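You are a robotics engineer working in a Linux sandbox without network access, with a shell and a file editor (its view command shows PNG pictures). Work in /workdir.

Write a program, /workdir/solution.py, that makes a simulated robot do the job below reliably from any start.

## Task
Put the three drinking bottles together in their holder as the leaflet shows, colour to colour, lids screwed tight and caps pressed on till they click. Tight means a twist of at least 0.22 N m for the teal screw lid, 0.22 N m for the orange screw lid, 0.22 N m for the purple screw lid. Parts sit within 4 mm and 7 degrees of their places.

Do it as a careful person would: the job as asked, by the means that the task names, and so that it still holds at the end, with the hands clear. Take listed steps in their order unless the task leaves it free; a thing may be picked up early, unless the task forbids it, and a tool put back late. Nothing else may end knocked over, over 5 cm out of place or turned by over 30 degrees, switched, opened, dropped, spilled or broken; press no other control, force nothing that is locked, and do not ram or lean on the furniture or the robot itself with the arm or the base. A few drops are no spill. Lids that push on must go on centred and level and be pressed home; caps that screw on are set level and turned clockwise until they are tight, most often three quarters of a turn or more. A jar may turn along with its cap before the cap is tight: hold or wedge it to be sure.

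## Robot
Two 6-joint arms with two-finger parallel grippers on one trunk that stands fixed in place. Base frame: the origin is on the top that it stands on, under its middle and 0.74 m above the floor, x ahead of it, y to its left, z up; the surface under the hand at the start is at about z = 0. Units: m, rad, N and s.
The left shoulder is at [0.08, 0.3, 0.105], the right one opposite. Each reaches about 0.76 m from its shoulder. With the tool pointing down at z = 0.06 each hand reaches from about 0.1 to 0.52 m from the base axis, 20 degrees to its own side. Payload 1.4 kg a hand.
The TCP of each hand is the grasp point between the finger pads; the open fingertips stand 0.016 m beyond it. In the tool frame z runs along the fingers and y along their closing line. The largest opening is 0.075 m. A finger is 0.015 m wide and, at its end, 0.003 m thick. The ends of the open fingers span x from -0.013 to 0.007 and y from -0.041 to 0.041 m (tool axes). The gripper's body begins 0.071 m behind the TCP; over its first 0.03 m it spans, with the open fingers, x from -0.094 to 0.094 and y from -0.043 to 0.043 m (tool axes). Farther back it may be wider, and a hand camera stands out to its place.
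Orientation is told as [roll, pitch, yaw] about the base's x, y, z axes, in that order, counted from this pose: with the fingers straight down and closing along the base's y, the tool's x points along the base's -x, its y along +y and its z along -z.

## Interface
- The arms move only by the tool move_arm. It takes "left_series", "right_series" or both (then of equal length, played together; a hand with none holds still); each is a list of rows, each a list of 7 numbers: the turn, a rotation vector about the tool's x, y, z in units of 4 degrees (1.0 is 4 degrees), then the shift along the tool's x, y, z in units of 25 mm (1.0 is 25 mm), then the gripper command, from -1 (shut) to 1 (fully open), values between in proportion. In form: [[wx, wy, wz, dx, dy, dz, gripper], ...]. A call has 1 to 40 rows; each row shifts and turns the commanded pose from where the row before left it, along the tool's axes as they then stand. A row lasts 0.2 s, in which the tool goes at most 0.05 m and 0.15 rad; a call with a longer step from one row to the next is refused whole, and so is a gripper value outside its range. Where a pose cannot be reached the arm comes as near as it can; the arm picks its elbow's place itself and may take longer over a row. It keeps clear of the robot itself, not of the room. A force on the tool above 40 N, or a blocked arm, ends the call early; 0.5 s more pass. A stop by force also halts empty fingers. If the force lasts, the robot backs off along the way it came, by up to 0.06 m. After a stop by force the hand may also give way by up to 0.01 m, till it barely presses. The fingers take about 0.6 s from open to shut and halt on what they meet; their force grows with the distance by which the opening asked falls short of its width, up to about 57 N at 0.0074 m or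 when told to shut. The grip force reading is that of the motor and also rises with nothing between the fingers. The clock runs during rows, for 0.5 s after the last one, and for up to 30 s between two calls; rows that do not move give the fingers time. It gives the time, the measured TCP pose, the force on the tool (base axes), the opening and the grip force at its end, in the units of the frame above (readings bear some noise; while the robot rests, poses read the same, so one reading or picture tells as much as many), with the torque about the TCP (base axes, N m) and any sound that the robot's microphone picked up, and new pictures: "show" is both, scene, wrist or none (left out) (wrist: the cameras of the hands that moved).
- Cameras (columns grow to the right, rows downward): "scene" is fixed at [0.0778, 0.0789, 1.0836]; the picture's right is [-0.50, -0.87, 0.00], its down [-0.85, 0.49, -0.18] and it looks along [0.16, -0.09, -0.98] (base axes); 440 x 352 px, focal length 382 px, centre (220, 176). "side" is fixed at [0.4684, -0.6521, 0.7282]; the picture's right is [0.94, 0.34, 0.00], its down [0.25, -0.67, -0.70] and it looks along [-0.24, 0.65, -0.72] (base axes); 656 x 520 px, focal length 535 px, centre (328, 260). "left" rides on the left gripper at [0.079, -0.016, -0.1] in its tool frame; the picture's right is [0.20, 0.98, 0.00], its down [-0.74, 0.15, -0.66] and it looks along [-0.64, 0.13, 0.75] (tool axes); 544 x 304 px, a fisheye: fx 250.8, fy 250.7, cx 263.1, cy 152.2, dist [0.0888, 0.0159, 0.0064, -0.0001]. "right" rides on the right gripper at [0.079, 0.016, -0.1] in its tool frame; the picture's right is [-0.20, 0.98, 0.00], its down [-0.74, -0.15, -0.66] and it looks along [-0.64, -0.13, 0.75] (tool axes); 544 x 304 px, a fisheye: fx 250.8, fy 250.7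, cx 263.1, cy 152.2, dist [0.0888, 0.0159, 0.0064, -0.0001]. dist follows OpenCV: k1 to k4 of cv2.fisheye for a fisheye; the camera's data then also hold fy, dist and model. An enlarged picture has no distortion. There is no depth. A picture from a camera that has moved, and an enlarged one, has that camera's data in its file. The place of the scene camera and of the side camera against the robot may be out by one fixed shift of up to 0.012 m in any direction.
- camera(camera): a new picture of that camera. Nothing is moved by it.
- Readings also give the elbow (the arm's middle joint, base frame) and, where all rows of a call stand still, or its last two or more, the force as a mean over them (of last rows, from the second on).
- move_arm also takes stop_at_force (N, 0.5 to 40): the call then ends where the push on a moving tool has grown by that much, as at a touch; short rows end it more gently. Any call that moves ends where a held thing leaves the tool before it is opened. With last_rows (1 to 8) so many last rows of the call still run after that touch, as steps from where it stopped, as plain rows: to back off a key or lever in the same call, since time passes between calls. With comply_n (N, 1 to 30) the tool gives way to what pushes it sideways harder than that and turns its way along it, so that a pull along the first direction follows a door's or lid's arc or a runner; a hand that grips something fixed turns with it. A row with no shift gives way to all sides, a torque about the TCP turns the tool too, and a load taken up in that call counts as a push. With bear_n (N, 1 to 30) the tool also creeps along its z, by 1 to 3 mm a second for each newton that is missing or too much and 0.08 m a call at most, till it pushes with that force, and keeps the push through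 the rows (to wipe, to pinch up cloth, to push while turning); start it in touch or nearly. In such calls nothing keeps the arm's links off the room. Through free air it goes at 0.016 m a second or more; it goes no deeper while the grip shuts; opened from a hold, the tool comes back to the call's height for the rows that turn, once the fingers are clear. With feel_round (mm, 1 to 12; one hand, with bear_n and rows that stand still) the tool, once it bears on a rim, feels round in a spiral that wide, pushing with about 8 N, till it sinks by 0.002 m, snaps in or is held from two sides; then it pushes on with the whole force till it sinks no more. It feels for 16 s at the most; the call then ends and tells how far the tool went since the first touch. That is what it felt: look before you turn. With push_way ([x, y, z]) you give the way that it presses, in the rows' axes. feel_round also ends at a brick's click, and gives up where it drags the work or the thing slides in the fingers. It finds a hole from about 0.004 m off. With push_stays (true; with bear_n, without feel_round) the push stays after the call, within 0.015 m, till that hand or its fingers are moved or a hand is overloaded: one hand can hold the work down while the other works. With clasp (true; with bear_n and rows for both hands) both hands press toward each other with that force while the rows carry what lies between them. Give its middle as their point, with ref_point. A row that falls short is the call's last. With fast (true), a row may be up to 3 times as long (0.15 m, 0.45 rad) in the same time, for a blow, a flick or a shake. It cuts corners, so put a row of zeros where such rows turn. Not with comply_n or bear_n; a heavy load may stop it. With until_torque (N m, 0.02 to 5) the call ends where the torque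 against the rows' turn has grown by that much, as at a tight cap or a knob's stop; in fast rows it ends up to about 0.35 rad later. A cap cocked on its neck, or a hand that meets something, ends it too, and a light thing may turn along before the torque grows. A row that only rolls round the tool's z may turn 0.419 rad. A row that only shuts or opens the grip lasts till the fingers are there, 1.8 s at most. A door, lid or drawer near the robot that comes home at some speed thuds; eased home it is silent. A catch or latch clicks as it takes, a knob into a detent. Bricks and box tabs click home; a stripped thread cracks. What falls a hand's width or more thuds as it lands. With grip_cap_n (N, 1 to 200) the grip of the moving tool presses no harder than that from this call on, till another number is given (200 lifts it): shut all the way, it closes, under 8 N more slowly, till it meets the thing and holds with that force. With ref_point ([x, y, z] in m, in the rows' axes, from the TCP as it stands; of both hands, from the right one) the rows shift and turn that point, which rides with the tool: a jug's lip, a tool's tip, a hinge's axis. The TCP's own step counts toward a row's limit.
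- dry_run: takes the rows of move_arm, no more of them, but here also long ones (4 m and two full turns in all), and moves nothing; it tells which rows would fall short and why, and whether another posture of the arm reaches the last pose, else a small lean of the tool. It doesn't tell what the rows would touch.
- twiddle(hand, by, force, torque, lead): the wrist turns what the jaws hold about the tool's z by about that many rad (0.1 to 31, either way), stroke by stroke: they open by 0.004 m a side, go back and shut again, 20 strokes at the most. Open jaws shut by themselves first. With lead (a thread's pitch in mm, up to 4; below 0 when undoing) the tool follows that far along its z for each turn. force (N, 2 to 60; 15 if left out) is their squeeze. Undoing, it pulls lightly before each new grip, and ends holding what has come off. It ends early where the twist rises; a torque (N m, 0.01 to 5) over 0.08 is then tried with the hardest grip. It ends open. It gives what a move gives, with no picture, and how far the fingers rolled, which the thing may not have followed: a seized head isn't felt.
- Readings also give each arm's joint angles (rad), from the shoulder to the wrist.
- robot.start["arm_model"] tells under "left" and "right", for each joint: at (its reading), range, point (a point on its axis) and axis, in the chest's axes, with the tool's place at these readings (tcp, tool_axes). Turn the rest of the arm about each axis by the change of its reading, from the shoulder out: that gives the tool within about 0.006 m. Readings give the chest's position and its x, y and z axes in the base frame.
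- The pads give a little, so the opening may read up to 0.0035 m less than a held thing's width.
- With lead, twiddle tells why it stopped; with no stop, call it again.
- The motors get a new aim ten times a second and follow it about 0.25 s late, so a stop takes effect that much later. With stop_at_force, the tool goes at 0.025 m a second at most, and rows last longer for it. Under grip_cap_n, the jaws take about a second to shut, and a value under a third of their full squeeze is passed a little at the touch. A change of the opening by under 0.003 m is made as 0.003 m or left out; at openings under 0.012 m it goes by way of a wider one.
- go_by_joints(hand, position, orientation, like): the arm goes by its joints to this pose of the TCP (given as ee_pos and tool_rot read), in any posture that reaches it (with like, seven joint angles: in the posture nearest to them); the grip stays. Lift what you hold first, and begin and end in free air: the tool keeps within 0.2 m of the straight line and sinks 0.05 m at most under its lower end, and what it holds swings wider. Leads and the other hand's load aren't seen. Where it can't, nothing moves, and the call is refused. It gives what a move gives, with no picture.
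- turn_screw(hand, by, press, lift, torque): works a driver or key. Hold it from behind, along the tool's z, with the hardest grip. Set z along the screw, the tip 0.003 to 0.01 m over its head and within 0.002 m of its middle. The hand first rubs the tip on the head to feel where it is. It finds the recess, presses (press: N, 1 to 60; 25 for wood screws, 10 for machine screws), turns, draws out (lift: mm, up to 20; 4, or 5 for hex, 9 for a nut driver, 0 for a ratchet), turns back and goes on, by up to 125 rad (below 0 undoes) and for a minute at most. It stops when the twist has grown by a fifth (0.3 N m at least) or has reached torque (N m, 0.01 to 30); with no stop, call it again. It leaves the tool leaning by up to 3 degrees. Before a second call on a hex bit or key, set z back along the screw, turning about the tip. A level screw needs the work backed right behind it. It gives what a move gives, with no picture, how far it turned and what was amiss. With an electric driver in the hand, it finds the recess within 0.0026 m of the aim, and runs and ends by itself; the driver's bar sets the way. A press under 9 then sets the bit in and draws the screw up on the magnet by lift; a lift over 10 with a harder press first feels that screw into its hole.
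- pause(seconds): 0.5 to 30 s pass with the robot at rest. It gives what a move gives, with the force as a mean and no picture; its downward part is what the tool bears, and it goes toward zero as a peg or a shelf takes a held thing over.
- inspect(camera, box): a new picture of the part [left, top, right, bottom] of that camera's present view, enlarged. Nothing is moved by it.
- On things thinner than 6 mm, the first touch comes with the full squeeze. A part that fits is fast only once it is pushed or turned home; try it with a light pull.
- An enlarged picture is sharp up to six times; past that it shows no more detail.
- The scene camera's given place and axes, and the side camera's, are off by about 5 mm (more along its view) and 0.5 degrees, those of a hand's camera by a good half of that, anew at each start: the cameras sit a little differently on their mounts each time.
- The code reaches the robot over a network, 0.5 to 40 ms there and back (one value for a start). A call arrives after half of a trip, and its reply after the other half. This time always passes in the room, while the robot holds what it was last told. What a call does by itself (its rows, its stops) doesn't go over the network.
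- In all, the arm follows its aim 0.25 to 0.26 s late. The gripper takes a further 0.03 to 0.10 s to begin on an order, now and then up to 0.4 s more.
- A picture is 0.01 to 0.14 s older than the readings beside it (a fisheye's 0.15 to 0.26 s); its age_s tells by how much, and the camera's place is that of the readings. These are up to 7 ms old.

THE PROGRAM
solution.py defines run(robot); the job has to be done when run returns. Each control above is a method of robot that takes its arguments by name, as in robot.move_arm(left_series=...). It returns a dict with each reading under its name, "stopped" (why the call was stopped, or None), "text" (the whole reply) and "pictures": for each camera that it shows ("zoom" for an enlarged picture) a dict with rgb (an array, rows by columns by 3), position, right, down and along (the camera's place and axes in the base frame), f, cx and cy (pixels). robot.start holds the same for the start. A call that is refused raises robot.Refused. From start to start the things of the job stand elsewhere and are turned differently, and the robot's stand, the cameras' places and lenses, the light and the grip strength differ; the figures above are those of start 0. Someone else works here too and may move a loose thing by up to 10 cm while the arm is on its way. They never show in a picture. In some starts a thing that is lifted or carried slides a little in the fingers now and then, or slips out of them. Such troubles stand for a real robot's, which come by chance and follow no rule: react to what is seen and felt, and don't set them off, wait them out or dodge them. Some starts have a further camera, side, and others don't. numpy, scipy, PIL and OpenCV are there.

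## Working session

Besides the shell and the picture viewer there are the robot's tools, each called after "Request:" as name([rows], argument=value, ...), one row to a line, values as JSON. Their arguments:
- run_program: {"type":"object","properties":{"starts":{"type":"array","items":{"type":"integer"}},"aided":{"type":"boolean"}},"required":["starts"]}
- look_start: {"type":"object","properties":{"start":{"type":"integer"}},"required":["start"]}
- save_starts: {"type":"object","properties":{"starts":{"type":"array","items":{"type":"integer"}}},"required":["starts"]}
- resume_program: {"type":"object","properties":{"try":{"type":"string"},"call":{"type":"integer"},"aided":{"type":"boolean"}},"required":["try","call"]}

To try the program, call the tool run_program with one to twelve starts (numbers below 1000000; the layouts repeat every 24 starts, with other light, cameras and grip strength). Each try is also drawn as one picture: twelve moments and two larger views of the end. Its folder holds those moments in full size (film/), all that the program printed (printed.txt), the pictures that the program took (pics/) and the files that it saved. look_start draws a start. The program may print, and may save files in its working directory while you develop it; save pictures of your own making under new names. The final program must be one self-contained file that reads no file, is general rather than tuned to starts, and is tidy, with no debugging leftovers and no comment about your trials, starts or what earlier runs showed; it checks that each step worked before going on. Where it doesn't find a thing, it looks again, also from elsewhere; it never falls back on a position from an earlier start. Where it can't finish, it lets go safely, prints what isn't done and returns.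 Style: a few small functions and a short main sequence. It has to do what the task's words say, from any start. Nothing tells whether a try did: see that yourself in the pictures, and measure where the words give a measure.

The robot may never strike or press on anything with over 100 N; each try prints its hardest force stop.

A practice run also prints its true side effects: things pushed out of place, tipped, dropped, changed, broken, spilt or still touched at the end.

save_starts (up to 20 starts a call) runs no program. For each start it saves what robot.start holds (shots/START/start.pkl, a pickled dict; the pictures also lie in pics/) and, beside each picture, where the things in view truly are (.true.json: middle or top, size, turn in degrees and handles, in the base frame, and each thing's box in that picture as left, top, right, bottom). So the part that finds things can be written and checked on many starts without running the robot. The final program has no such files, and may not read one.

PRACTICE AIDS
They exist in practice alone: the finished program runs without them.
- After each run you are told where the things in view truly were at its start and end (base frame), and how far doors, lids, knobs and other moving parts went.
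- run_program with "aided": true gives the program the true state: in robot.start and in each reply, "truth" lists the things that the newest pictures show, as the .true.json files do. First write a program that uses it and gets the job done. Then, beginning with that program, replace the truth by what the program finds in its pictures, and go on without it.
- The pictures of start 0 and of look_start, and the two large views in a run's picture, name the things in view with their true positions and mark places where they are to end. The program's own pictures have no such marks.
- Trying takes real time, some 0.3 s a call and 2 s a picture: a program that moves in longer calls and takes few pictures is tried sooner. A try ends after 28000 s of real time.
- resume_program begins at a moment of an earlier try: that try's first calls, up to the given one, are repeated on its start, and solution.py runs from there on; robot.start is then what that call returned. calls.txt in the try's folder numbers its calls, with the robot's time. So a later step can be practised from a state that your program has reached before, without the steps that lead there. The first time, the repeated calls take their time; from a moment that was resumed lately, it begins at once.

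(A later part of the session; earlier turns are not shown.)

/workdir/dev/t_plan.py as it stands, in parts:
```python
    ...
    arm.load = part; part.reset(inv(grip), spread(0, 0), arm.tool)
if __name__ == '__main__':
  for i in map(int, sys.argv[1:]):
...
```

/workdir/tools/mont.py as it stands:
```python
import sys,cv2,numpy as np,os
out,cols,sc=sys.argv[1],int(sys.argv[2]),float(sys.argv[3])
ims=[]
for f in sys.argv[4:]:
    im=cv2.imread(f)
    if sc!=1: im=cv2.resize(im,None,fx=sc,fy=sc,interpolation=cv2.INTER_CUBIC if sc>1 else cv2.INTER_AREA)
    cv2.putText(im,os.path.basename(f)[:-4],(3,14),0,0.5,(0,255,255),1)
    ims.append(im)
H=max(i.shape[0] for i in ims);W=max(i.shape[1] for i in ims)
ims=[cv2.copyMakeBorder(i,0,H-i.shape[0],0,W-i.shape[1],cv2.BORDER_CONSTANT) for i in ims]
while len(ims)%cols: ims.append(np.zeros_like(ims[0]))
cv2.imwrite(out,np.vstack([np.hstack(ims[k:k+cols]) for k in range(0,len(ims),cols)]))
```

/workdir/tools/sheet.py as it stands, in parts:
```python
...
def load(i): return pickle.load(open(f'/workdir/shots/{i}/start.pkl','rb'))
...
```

View /workdir/view/m.png

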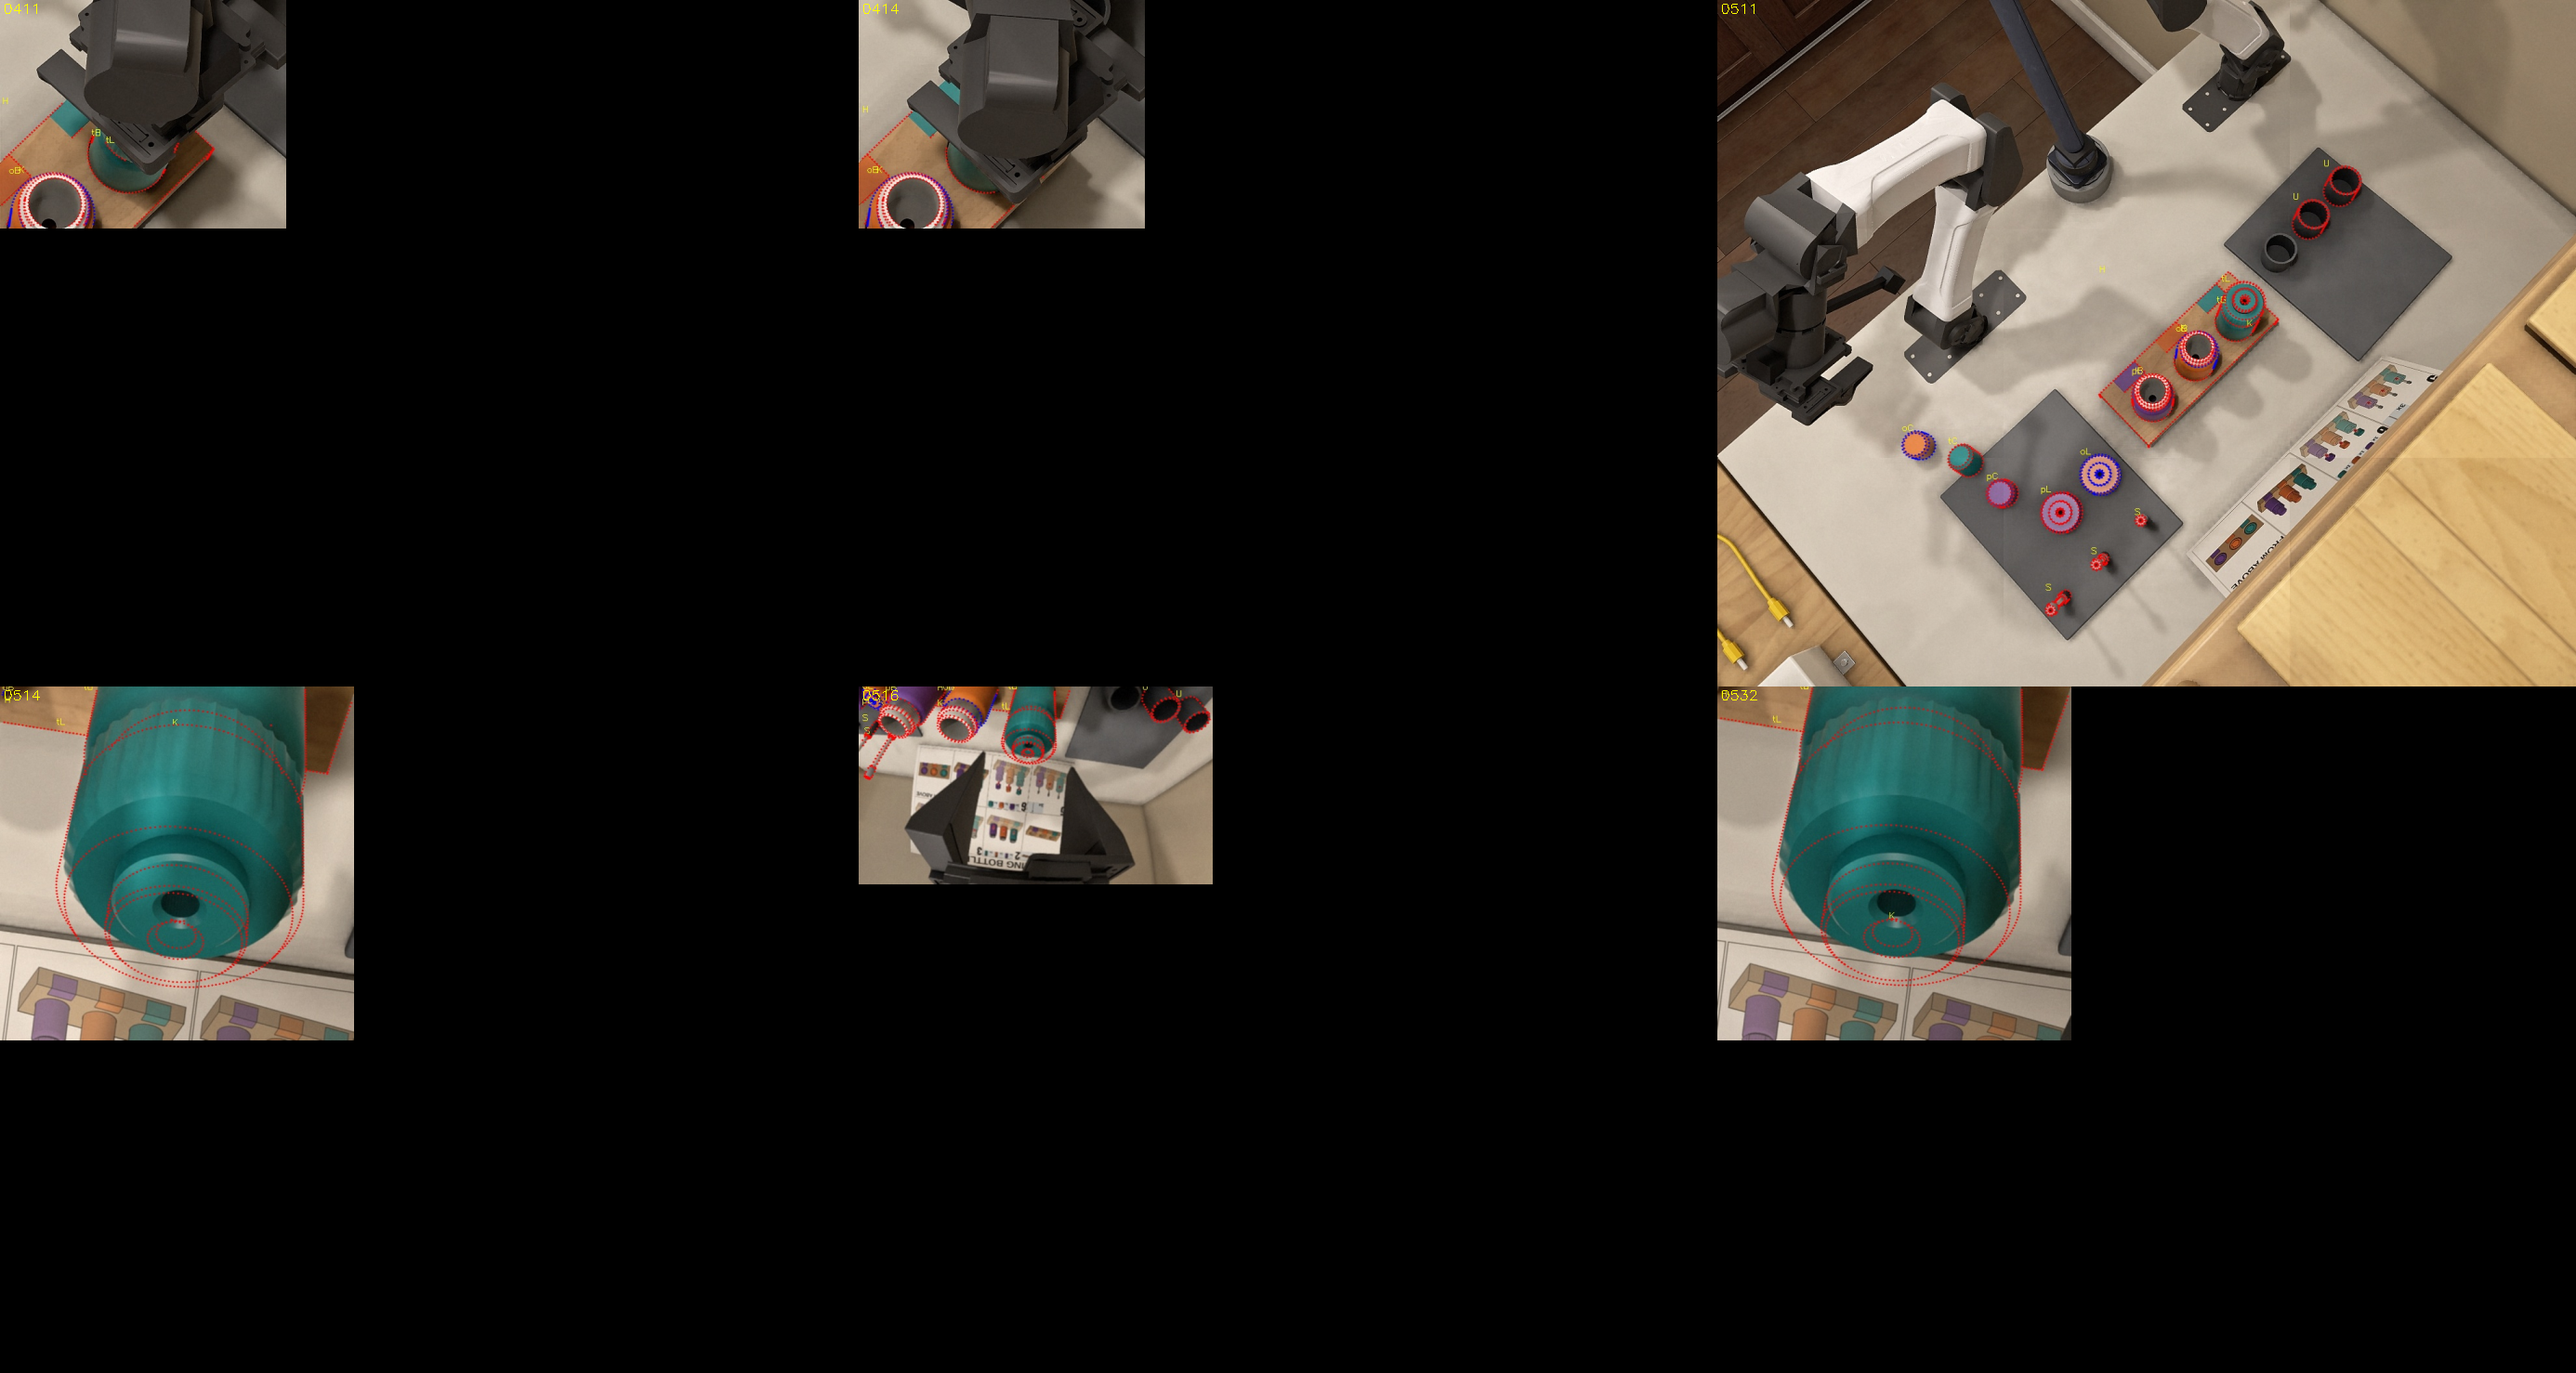

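```bash
cd /workdir && cat runs/036_start46/pics/000_scene.json; echo; for i in 005 006 007 008 009 010 011 012 013 014; do cat runs/036_start46/pics/${i}_zoom.json | cut -c1-20,150-; echo; done; python -c "
import cv2;print(cv2.imread('runs/036_start46/pics/005_zoom.png').shape)"
```

```text
{"position": [0.01, 0.0349, 1.0337], "right": [-0.3489, -0.9371, 0.0], "down": [-0.9064, 0.3375, -0.2541], "along": [0.2381, -0.0887, -0.9672], "f": 403.5, "cx": 220.0, "cy": 176.0, "age_s": 0.043}
{"position": [0.01, 1210.9, "cx": 220.0, "cy": 528.2, "age_s": 0.045}

{"position": [0.01, 1210.3, "cx": -219.9, "cy": 527.9, "age_s": 0.022}

{"position": [0.01, 1209.9, "cx": 659.6, "cy": 176.0, "age_s": 0.042}

{"position": [0.01, 1209.9, "cx": 220.0, "cy": 176.0, "age_s": 0.029}


{"position": [0.01, 1209.9, "cx": -219.6, "cy": 176.0, "age_s": 0.039}

{"position": [0.01, 1210.3, "cx": 659.9, "cy": -175.9, "age_s": 0.026}

{"position": [0.01, 1210.9, "cx": 220.0, "cy": -176.2, "age_s": 0.046}

{"position": [0.01, 1210.3, "cx": -219.9, "cy": -175.9, "age_s": 0.032}

{"position": [0.01, 2419.7, "cx": 9.8, "cy": 842.5, "age_s": 0.033}

(352, 440, 3)cat: runs/036_start46/pics/009_zoom.json: No such file or directory
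```

```bash
cd /workdir && cat > tools/tops.py <<'E'
"""tops.py run:y ...: crops of the three bottle tops from the last overviews"""
import sys,glob,json,os,cv2,numpy as np
def overviews(run):
    fs=sorted(glob.glob(f'/workdir/runs/{run}/pics/*_zoom.json'),key=lambda f:int(os.path.basename(f).split('_')[0]))
    s=json.load(open(f'/workdir/runs/{run}/pics/000_scene.json')); groups=[];last=(-9,9)
    for f in fs:
        j=json.load(open(f)); n=int(os.path.basename(f).split('_')[0])
        if j['position'][2]>0.9 and abs(j['f']/s['f']-3)<0.05:
            c,r=round((3*s['cx']-j['cx'])/440),round((3*s['cy']-j['cy'])/352); k=3*r+c
            if k<=last[1] or n-last[0]>8: groups.append((n,[]))
            groups[-1][1].append((r,c,f[:-4]+'png')); last=(n,k)
    return s,groups
def image(tiles):
    im=np.zeros((1056,1320,3),np.uint8)
    for r,c,f in tiles: im[352*r:352*r+352,440*c:440*c+440]=cv2.resize(cv2.imread(f),(440,352))
    return im
def crop(run,s,g,y,size=(400,300)):
    d=np.array([0.35,y,0.12])-s['position']; z=d@s['along']
    u,v=3*(s['f']*(d@s['right'])/z+s['cx']),3*(s['f']*(d@s['down'])/z+s['cy'])
    c=cv2.getRectSubPix(image(g[1]),size,(u,v))
    return cv2.putText(c,f'{run[4:]} {g[0]}',(3,14),0,0.5,(0,255,255),1)
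if __name__=='__main__':
    rows=[]
    for a in sys.argv[1:]:
        run,y=a.split(':'); s,G=overviews(run); print(run,[(n,len(t)) for n,t in G])
        rows.append(np.hstack([crop(run,s,g,float(y)) for g in G[-4:]]))
    cv2.imwrite('/workdir/view/tops.png',np.vstack(rows))
E
python tools/tops.py 036_start46:0.008 036_start75:0.009 036_start77:0.008 036_start92:0.109
```

```text
036_start46 [(4, 9), (103, 9), (158, 9), (214, 9), (264, 9), (312, 9), (344, 9), (394, 9), (444, 9), (526, 9), (570, 9), (652, 9), (694, 9), (774, 9), (842, 9), (897, 9), (959, 9), (1004, 9), (1056, 9)]
036_start75 [(4, 9), (90, 9), (139, 9), (176, 9), (237, 9), (291, 9), (339, 9), (387, 9), (439, 9), (517, 9), (581, 9), (671, 9), (716, 9), (796, 9), (857, 9), (913, 9), (966, 9), (1009, 9), (1057, 9)]
036_start77 []Traceback (most recent call last):
  File "/workdir/tools/tops.py", line 26, in <module>
    rows.append(np.hstack([crop(run,s,g,float(y)) for g in G[-4:]]))
                ~~~~~~~~~^^^^^^^^^^^^^^^^^^^^^^^^^^^^^^^^^^^^^^^^^^
    return _nx.concatenate(arrs, 1, dtype=dtype, casting=casting)
           ~~~~~~~~~~~~~~~^^^^^^^^^^^^^^^^^^^^^^^^^^^^^^^^^^^^^^^
ValueError: need at least one array to concatenate
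```

```bash
cd /workdir && cat runs/036_start77/pics/000_scene.json; echo; for i in 004 005 006 007 008 ; do cat runs/036_start77/pics/${i}_zoom.json ; echo; done; for s in runs/036_*; do cat $s/pics/000_scene.json | cut -c1-45; echo -n; done
```

```text
{"position": [-0.0765, -0.0062, 0.625], "right": [-0.0731, -0.9973, 0.0], "down": [-0.7948, 0.0583, -0.6041], "along": [0.6025, -0.0442, -0.7969], "f": 183.8, "cx": 220.0, "cy": 176.0, "age_s": 0.102}
{"position": [-0.0765, -0.0062, 0.625], "right": [-0.0731, -0.9973, 0.0], "down": [-0.7948, 0.0583, -0.6041], "along": [0.6025, -0.0442, -0.7969], "f": 551.2, "cx": 659.9, "cy": 527.9, "age_s": 0.087}
{"position": [-0.0765, -0.0062, 0.625], "right": [-0.0731, -0.9973, 0.0], "down": [-0.7948, 0.0583, -0.6041], "along": [0.6025, -0.0442, -0.7969], "f": 551.5, "cx": 220.0, "cy": 528.2, "age_s": 0.084}

{"position": [-0.0765, -0.0062, 0.625], "right": [-0.0731, -0.9973, 0.0], "down": [-0.7948, 0.0583, -0.6041], "along": [0.6025, -0.0442, -0.7969], "f": 551.2, "cx": -219.9, "cy": 527.9, "age_s": 0.09}
{"position": [-0.0765, -0.0062, 0.625], "right": [-0.0731, -0.9973, 0.0], "down": [-0.7948, 0.0583, -0.6041], "along": [0.6025, -0.0442, -0.7969], "f": 551.0, "cx": 659.6, "cy": 176.0, "age_s": 0.097}
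{"position": [0.01, 0.0349, 1.0337], "right":
{"position": [0.4015, -0.2784, 1.4788], "righ
{"position": [0.101, 0.0312, 1.0934], "right"
{"position": [-0.0765, -0.0062, 0.625], "righ
{"position": [0.4503, -0.1456, 1.102], "right
{"position": [0.0658, 0.0372, 1.0775], "right
{"position": [0.1258, -0.0618, 1.0563], "righ
{"position": [0.08, -0.0845, 1.051], "right":
{"position": [-0.0513, 0.3933, 1.4395], "righ
{"position": [0.0932, 0.1345, 1.0463], "right
{"position": [0.031, 0.1254, 1.0426], "right"
{"position": [0.2517, -0.1237, 1.0846], "righcat: runs/036_start77/pics/006_zoom.json: No such file or directory
```

```bash
cd /workdir && sed -i "s/j\['position'\]\[2\]>0.9/j['position']==s['position']/" tools/tops.py && python tools/tops.py 036_start46:0.008 036_start75:0.009 036_start77:0.008 036_start92:0.109 && for f in shots/*/pics/000_scene.json runs/0[23]*/pics/000_scene.json; do python -c "
import json,sys;j=json.load(open('$f'));print('$f'.split('/')[1],round(j['position'][2],2),j['f'])"; done | awk '$2<0.95' | sort -u | head -40
```

```text
036_start46 [(4, 9), (103, 9), (158, 9), (214, 9), (264, 9), (312, 9), (344, 9), (394, 9), (444, 9), (526, 9), (570, 9), (652, 9), (694, 9), (774, 9), (842, 9), (897, 9), (959, 9), (1004, 9), (1056, 9)]
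036_start75 [(4, 9), (90, 9), (139, 9), (176, 9), (237, 9), (291, 9), (339, 9), (387, 9), (439, 9), (517, 9), (581, 9), (671, 9), (716, 9), (796, 9), (857, 9), (913, 9), (966, 9), (1009, 9), (1057, 9)]
036_start77 [(4, 9), (39, 2), (127, 3), (149, 9), (199, 9), (240, 4), (381, 9), (414, 7), (484, 9), (581, 6), (638, 2), (683, 9), (718, 5), (853, 1), (956, 9), (977, 1), (988, 9), (1001, 9), (1018, 9), (1054, 4), (1106, 9), (1160, 9), (1257, 9), (1340, 9), (1357, 9), (1485, 9), (1500, 9), (1518, 9), (1536, 4), (1686, 9), (1876, 9), (1973, 3), (2033, 9), (2046, 9), (2060, 9), (2088, 9), (2122, 9), (2193, 9), (2206, 9), (2226, 9), (2246, 9)]
036_start92 [(5, 9), (92, 9), (148, 9), (212, 9), (231, 9), (264, 9), (291, 9), (311, 9), (361, 9), (389, 9), (407, 9), (465, 9), (485, 9), (538, 9), (588, 9), (643, 9), (689, 9), (773, 9), (799, 9), (814, 9), (834, 9), (851, 9), (869, 9), (886, 9), (904, 9), (924, 9), (977, 9), (993, 9), (1011, 9), (1026, 9), (1051, 9), (1076, 9), (1100, 9), (1121, 9), (1202, 9), (1229, 9), (1244, 9), (1262, 9), (1305, 9), (1386, 9), (1560, 9), (1715, 9), (1726, 9), (1775, 9), (1903, 9), (2019, 9), (2037, 9), (2174, 9), (2277, 9), (2294, 9), (2310, 9), (2337, 9), (2359, 9), (2373, 9), (2394, 9), (2415, 9), (2459, 9), (2512, 9), (2528, 9), (2542, 9), (2568, 9), (2582, 9), (2602, 9), (2619, 9), (2646, 9), (2673, 9), (2737, 9)]
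021_start21 0.63 215.3
024_start21 0.63 215.3
036_start77 0.62 183.8
21 0.63 215.3
```

View /workdir/view/tops.png

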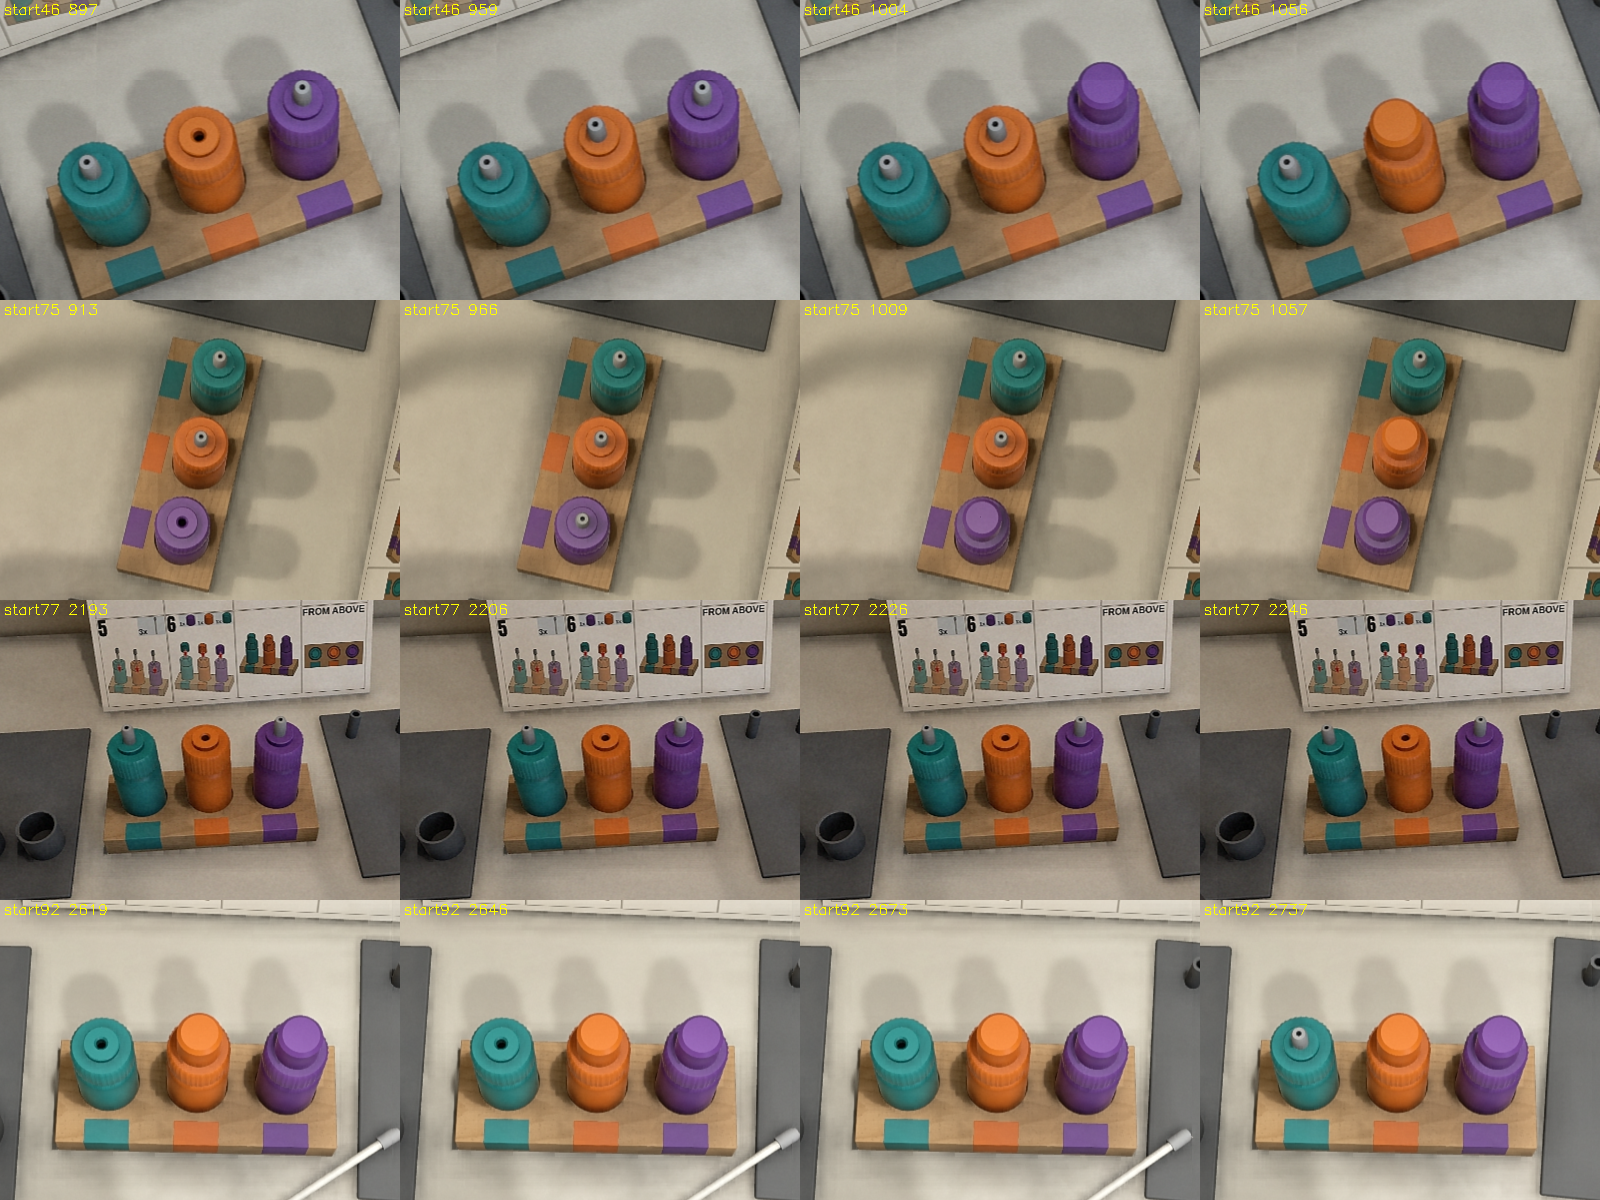

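```bash
cd /workdir && cat > tools/wr.py <<'E'
"""wr.py run from to cols scale [every]: montage of the hand cameras' pictures"""
import sys,glob,json,os,subprocess
run,a,b=sys.argv[1],int(sys.argv[2]),int(sys.argv[3])
s=json.load(open(f'/workdir/runs/{run}/pics/000_scene.json'))
fs=sorted(glob.glob(f'/workdir/runs/{run}/pics/*.json'),key=lambda f:int(os.path.basename(f).split('_')[0]))
fs=[f[:-4]+'png' for f in fs if a<=int(os.path.basename(f).split('_')[0])<=b and json.load(open(f))['position']!=s['position']]
fs=fs[::int(sys.argv[6]) if len(sys.argv)>6 else 1]
print(len(fs))
subprocess.run(['python','/workdir/tools/mont.py','/workdir/view/m.png',sys.argv[4],sys.argv[5],*fs])
E
python tools/wr.py 036_start92 205 590 7 0.42 2
```

```text
31
```

View /workdir/view/m.png

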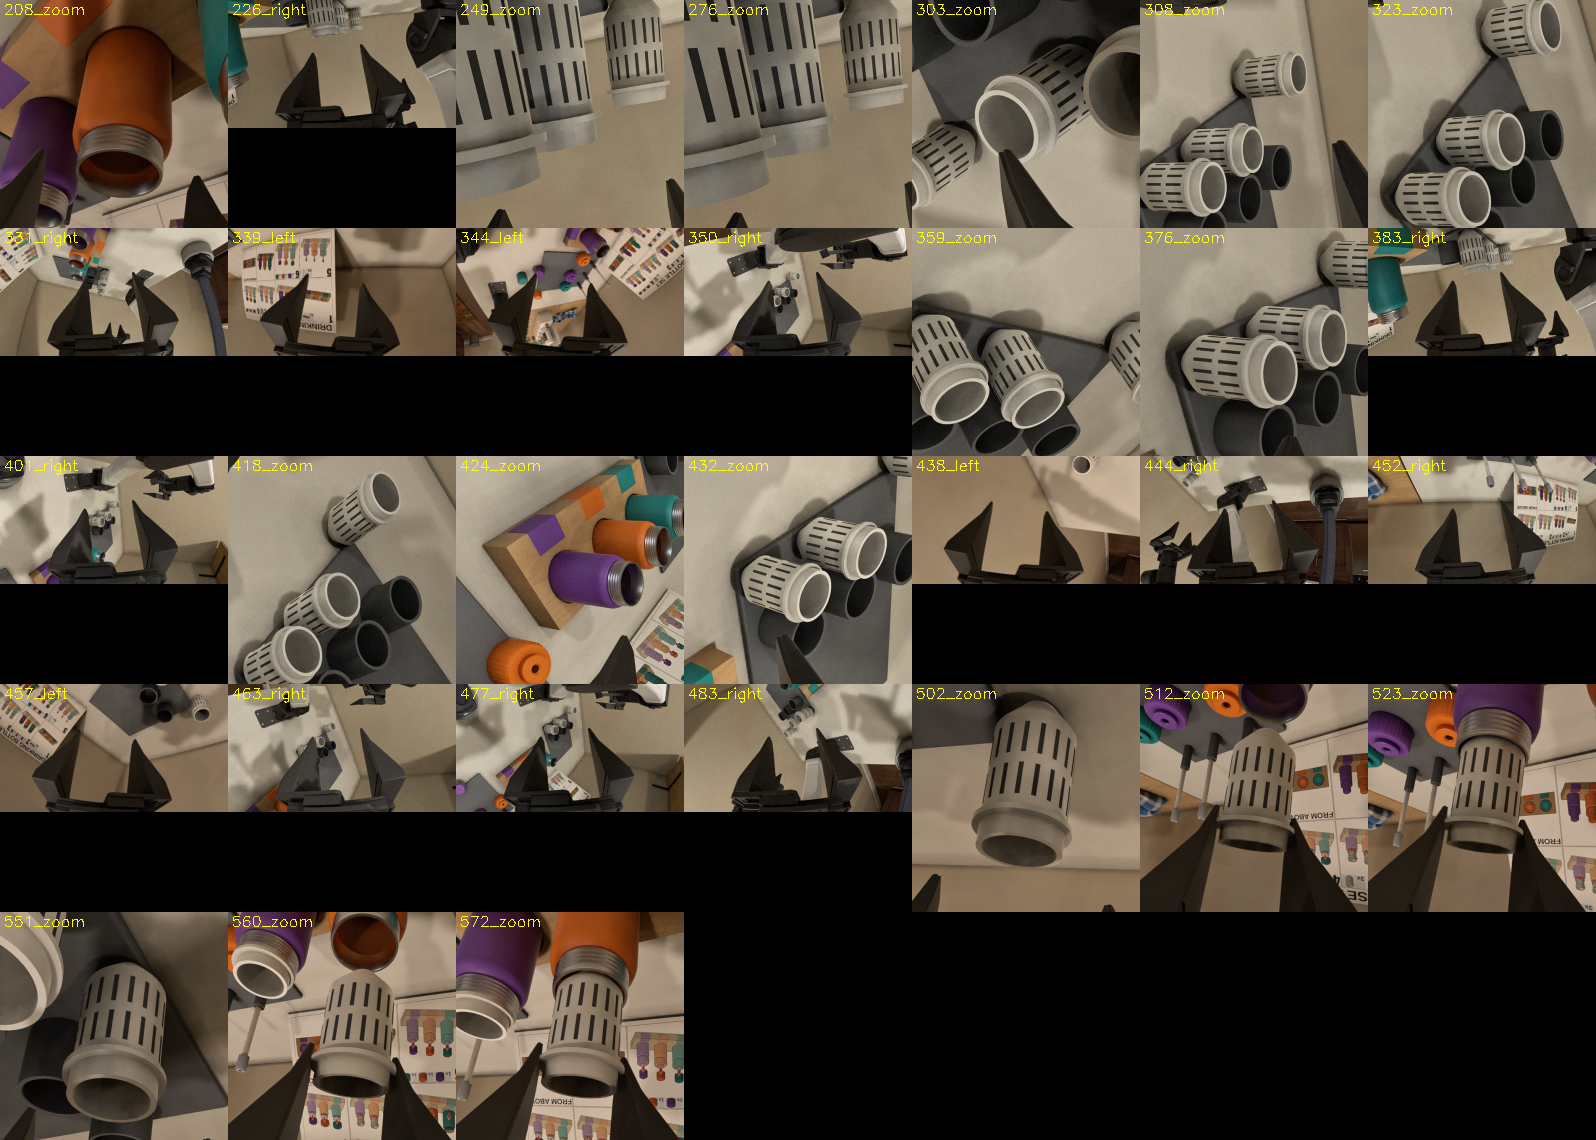

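```bash
cd /workdir && python tools/wr.py 036_start92 773 1130 7 0.42 1
```

```text
58
```

View /workdir/view/m.png

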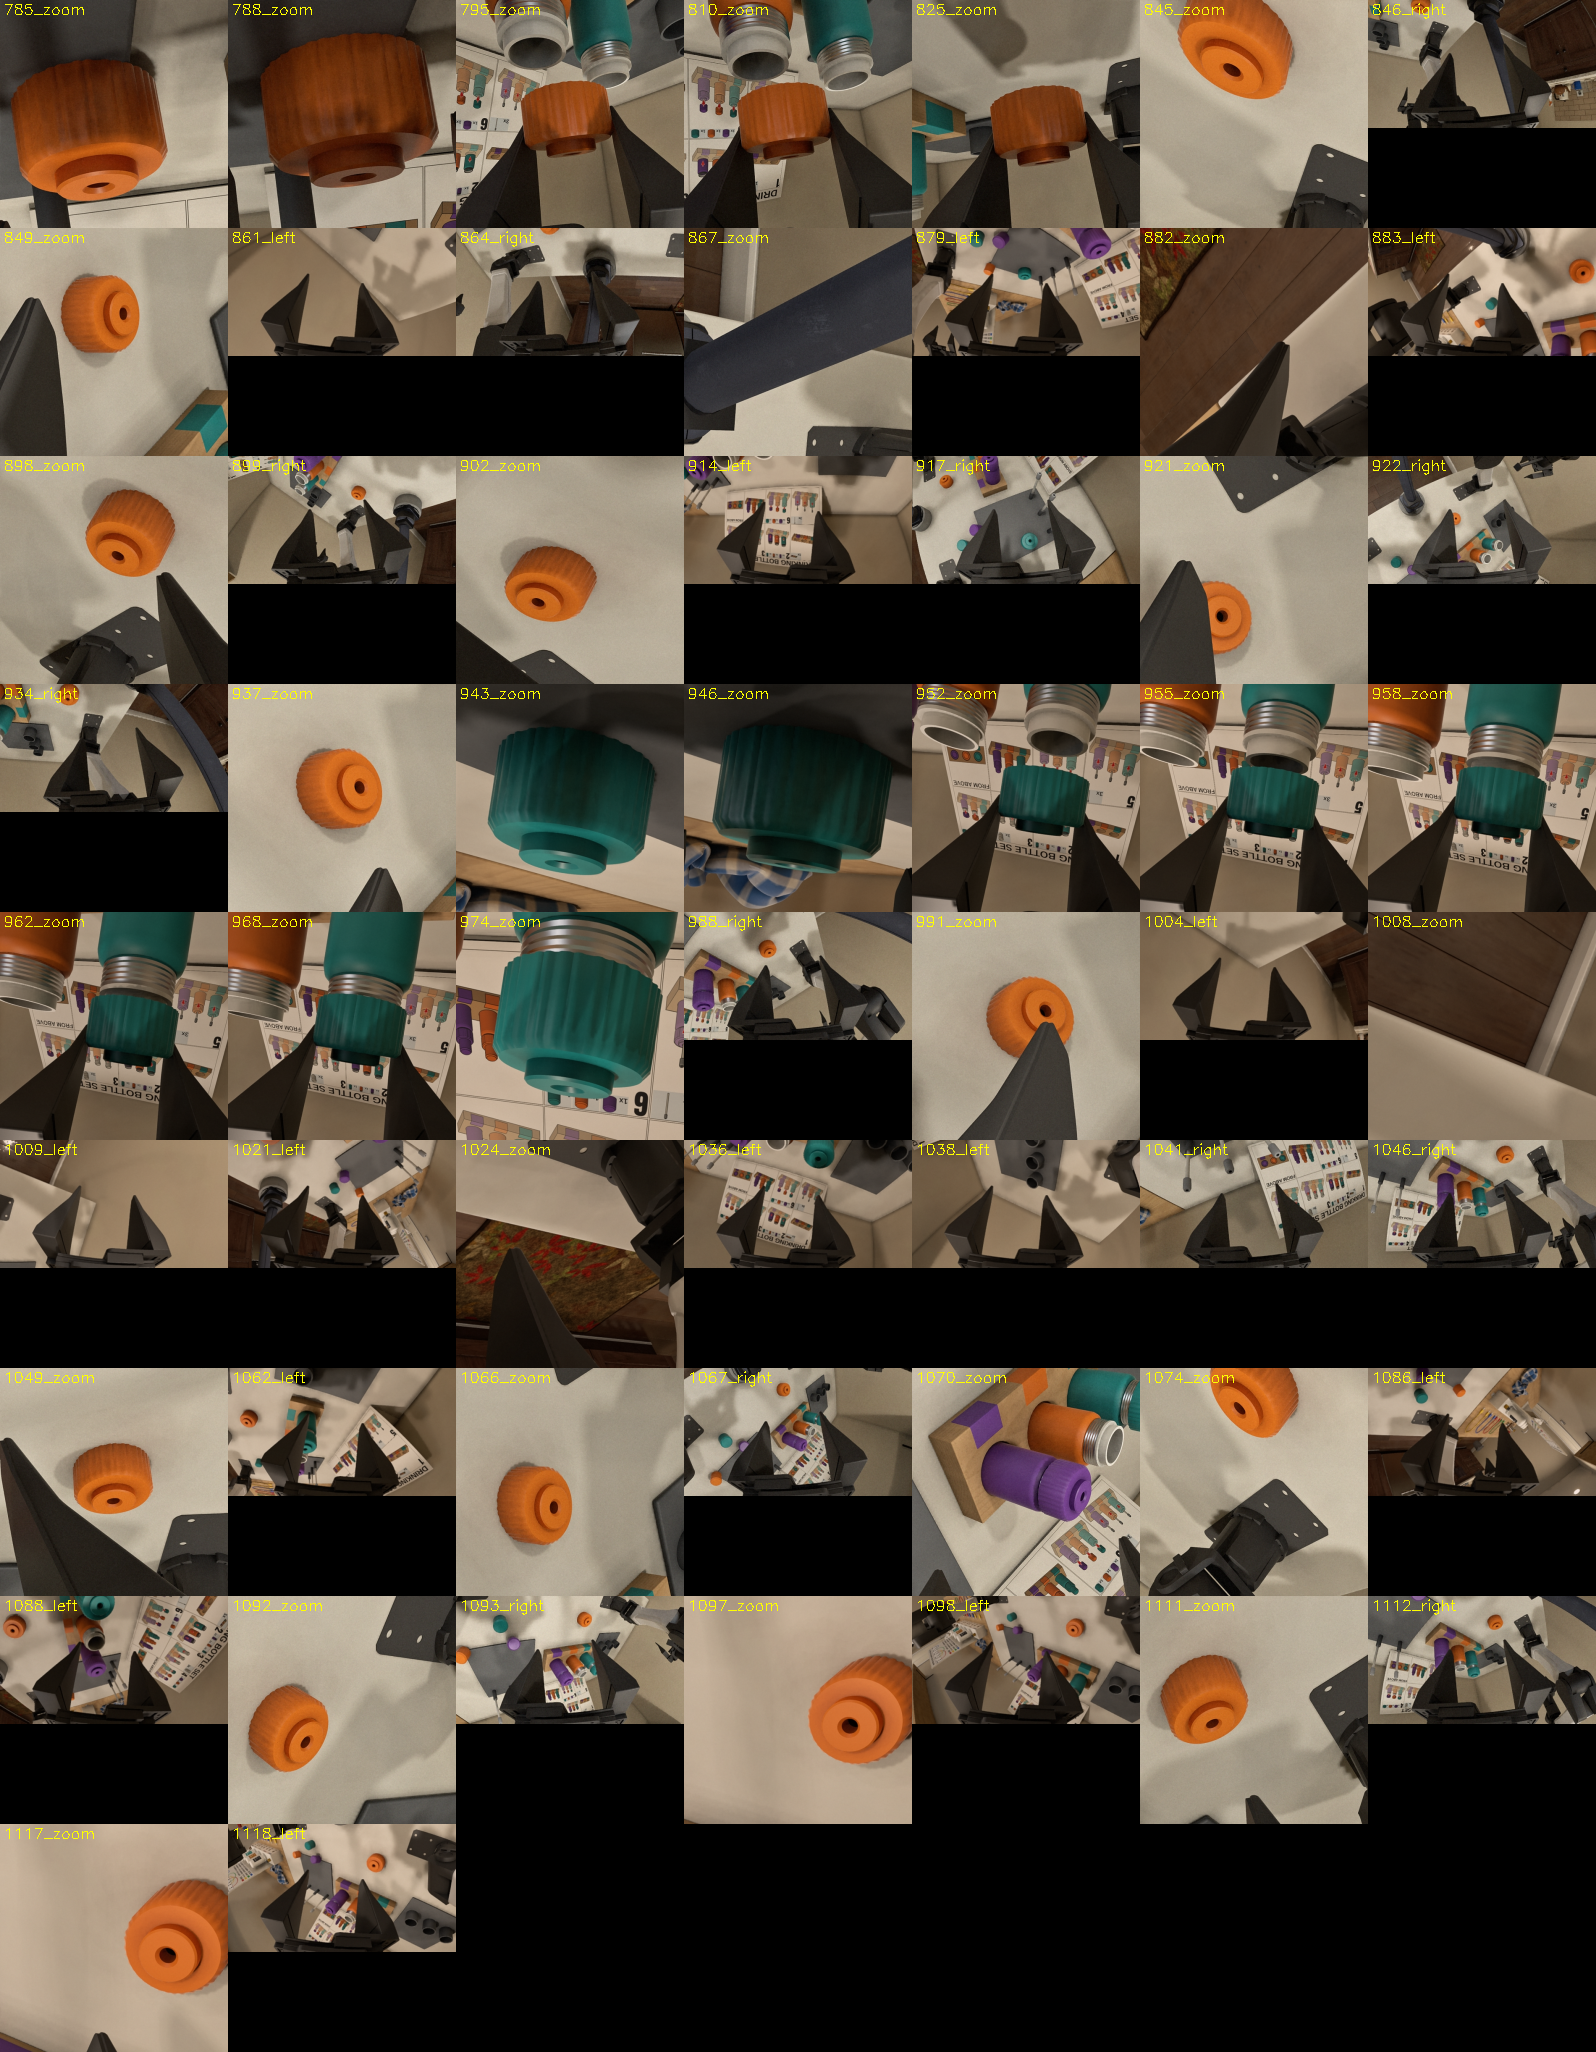

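```bash
cd /workdir && cat dev/full.py tools/build.sh dev/load.py; ls dev; cat dev/harness.py 2>/dev/null | head -150
```

```text
def run(robot):
    robot = start_dev(robot)
    try:
        world = World(robot)
        locate_cameras(world)
        unfold(world)
        assemble(world)
    finally:
        end_dev()
#!/bin/bash
cd /workdir; cat src/p[1-9]*.py dev/harness.py "$@" > solution.py; python -m py_compile solution.py
"""offline loader: exec the src modules + harness in this namespace"""
import sys, glob, os, tempfile, time, pickle, json
sys.path[:0] = ['/workdir/dev', '/workdir/tools']
os.makedirs('/tmp/w', exist_ok=True); os.chdir('/tmp/w')
exec(''.join(open(f).read() for f in sorted(glob.glob('/workdir/' + os.environ.get('SRC', 'src') + '/p[1-9]*.py'))) + open('/workdir/dev/harness.py').read())
class _R:
    log = [0]; base = 0; start = None
    class Refused(Exception): pass
ROBOT = _R()
from truth import truth
from dbg import nearest, report
def note(*a):
    if not os.environ.get("QUIET"): print("   ", *a)

class Stop(BaseException): pass
class Replay:
    """returns the logged replies of a run, whatever is asked"""
    class Refused(Exception): pass
    def __init__(s, run):
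        s.dir = f'/workdir/runs/{run}'; s.L = pickle.load(open(s.dir + '/log.pkl', 'rb'))
        s.start = s.L[0][2]; s.base = 0; s.until = 10 ** 9
        files = sorted((f for f in glob.glob(s.dir + '/pics/*.png') if not os.path.basename(f).startswith('000')), key=lambda f: int(os.path.basename(f).split('_')[0]))
        calls = [i for i, l in enumerate(s.L) if l[0] in ('inspect', 'camera')]
        assert len(files) == len(calls), (len(files), len(calls))
        s.files = dict(zip(calls, files))
    def picture(s, i):
        p = json.load(open(s.files[i][:-3] + 'json')); p['rgb'] = cv2.imread(s.files[i])[..., ::-1].copy()
        return p
    def __getattr__(s, n):
        if n.startswith('__') or n == 'troubles': raise AttributeError(n)
        def f(**k):
            i = len(s.log)
            if i > s.until: raise Stop
            name, _, r, _ = s.L[i]
            if name != n: print('diverged at', i, name, n); raise Stop
            if i in s.files: r = dict(r, pictures={'zoom' if n == 'inspect' else k['camera']: s.picture(i)})
            s.log.append((n, k, r, 0)); return r
        return f
VIEWS = {}
_vi = View.__init__
def _vinit(self, world, picture, camera, offset):
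    _vi(self, world, picture, camera, offset)
    if picture is not ROBOT.start['pictures'].get('scene') and all(picture is not p for p in ROBOT.start['pictures'].values()):
        VIEWS['last'] = self
        if len(ROBOT.log) - 1 == VIEWS.get('stop'): raise Stop
View.__init__ = _vinit
def replay(run, until, view=False, ck=None):
    """the world as it stood after call `until` (with view: just as that call's picture came in)"""
    global ROBOT
    ROBOT = Replay(run)
    cks = {int(f.split('_')[-1][:-4]): f for f in glob.glob(ROBOT.dir + '/ck_*_*.pkl')}
    n = max(k for k in cks if k < until) if ck is None else ck
    w, = restore(cks[n]); ROBOT.base = 0; ROBOT.log = ROBOT.L[:n + 1]; ROBOT.until = until
    VIEWS['stop'] = until if view else None
    kind = os.path.basename(cks[n]).split('_')[1]
    try:
        kinds = list(w.places)
        for kind in kinds[kinds.index(kind):]:
            while any(p.is_open() for p in w.places[kind]): attempt(w, advance, kind, [p for p in w.places[kind] if p.is_open()])
            attempt(w, clear_hands)
    except Stop: pass
    VIEWS['stop'] = None
    return w
def sig(t, other=None):
    H = t.jacobian_against(other); return np.sqrt(np.diag(H @ t.belief.P @ H.T)) / spread(1, 1)
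def show(view, name='m', sc=1):
    cv2.imwrite(f'/workdir/view/{name}.png', overlay(view, sc))
__pycache__
base.py
cal.pkl
cal1.py
cal2.py
cal3.py
case.txt
collect.py
dbg.py
e1.py
e2.py
e3.py
fit0.py
full.py
grip1.py
harness.py
kin.py
kin0.py
lf.py
load.py
prof1.py
prof2.py
resume.py
room1.py
room2.py
stress.py
t_block.py
t_cam.py
t_drift.py
t_find.py
t_first.py
t_grip.py
t_held.py
t_holder.py
t_innov.py
t_mem.py
t_path.py
t_path2.py
t_plan.py
t_reach.py
t_self.py
t_self2.py
t_self3.py
t_self4.py
t_self5.py
t_self6.py
t_stiff.py
t_trials.py
t_unwrap.py
t_why.py
t_why2.py
t_x.py
vis0.py
x1.py
x10.py
x11.py
x12.py
x2.py
x3.py
x4.py
x5.py
x6.py
x7.py
x8.py
x9.py


# ---- development harness
import sys, pickle, io, time, os
sys.path[:0] = ['/workdir/dev', '/workdir/tools']
from base import Rec
from dbg import short, overlay
np.set_printoptions(precision=4, suppress=True, linewidth=200)
LOG = open('notes.txt', 'a')
ROBOT = None
def note(*a):
    if a[0] == 'TROUBLE':
        if isinstance(a[1], ValueError): import traceback; traceback.print_exc(file=LOG)
        ROBOT.troubles = getattr(ROBOT, 'troubles', 0) + 1 if 'troubles' in ROBOT.__dict__ else 1
        if ROBOT.troubles > MAX_TROUBLES: print(*a, file=LOG, flush=True); raise SystemError('too many troubles')
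    print(f'[{len(ROBOT.log) - 1 + ROBOT.base}]', *a, file=LOG, flush=True)
class _P(pickle.Pickler):
    def persistent_id(s, o):
        if o is ROBOT: return ('robot', 0)
        if isinstance(o, type) and globals().get(o.__name__) is o and o.__module__ == __name__: return ('cls', o.__name__)
        if isinstance(o, Shape): return ('shape', [k for k, v in SHAPES.items() if v is o][0])
        if isinstance(o, Fit): return ('none', 0)
class _U(pickle.Unpickler):
    def persistent_load(s, p): return {'robot': lambda: ROBOT, 'cls': lambda: globals()[p[1]], 'shape': lambda: SHAPES.get(p[1], SHAPES['next job']), 'none': lambda: None}[p[0]]()
def checkpoint(world, tag, *extra):
    n = len(ROBOT.log) - 1 + ROBOT.base
    _P(open(f'ck_{tag}.pkl', 'wb')).dump((n, ROBOT.start, world, extra)); note('checkpoint', tag)
def restore(path):
    n, start, world, extra = _U(open(path, 'rb')).load(); ROBOT.base = n; ROBOT.start = start
    for a in world.arms: a.aim = getattr(a, 'aim', a.reading)
    return (world, *extra)
_follow_things = World.follow_things
os.makedirs('ov', exist_ok=True)
def _ft(self, view, first=()):
    for t in self.things: t.fit = None
    r = _follow_things(self, view, first)
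    cam = 'scene' if view.camera is self.scene else 'hand'
    note('  see', cam, ' '.join(f"{short(t)}{'' if r.get(t) else '!'}:{t.fit.quality * 100:.0f}" if t.fit else f'{short(t)}:{"hid" if r.get(t) is None else "none"}' for t in self.things if t.fit or t in first))
    cv2.imwrite(f'ov/{len(ROBOT.log) - 1 + ROBOT.base:04d}.jpg', overlay(view, 1))
    return r
World.follow_things = _ft
_take_in = World.take_in
def _ti(self, view):
    before = {t for t in self.things if t.found}
    _take_in(self, view)
    after = {t for t in self.things if t.found}
    if before != after:
        note('  found', *[f'{short(t)}{t.middle().round(3)}z{t.pose()[2, 2]:.2f}' for t in after - before], 'lost', *map(short, before - after), 'missing', *[short(t) for t in self.needed if not t.found])
        cv2.imwrite(f'ov/{len(ROBOT.log) - 1 + ROBOT.base:04d}.jpg', overlay(view, 1))
World.take_in = _ti
_follow = Arm.follow
def _fo(self, path, rest=1, **o):
    r = _follow(self, path, rest, **o)
    if len(path) or r or 'sound' in self.reply['text']:
        path = path if len(path) else [self.q]
        e = step_between(self.frames(path[-1])[-1], self.reading); R = self.reading[:3, :3]
        note('  move', self.name, len(path), 'err', (R @ e[:3] / MM).round(1), (R @ e[3:] / DEG).round(1), 'F', self.reply[self.name + '_wrist_force'], 'T', self.reply[self.name + '_torque'], 'w', self.width, 'push' if o.get('push') is not None else '', [l[:110] for l in self.reply['text'].split('\n') if not l.startswith(('clock', 'left', 'right', 'chest', 'stops so'))] or '')
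    return r
Arm.follow = _fo
def start_dev(robot):
    global ROBOT
    ROBOT = Rec(robot); ROBOT.base = 0
    return ROBOT
def end_dev():
    slim = [(n, k, {a: b for a, b in r.items() if a != 'pictures'} if i and not KEEP else r, dt) for i, (n, k, r, dt) in enumerate(ROBOT.log)]
    pickle.dump(slim, open('log.pkl', 'wb'))
KEEP = False
MAX_TROUBLES = 12

def truth_of(*names):
    for n, k, r, _ in ROBOT.log[::-1]:
        if 'truth' in r and r.get('pictures'):
            return [(t['name'], t['centre'], t['yaw'], t['tilt']) for t in r['truth'] if any(x in t['name'] for x in names)]
```

```bash
cd /workdir && python tools/wr.py 036_start77 0 700 8 0.36 2
```

```text
121
```

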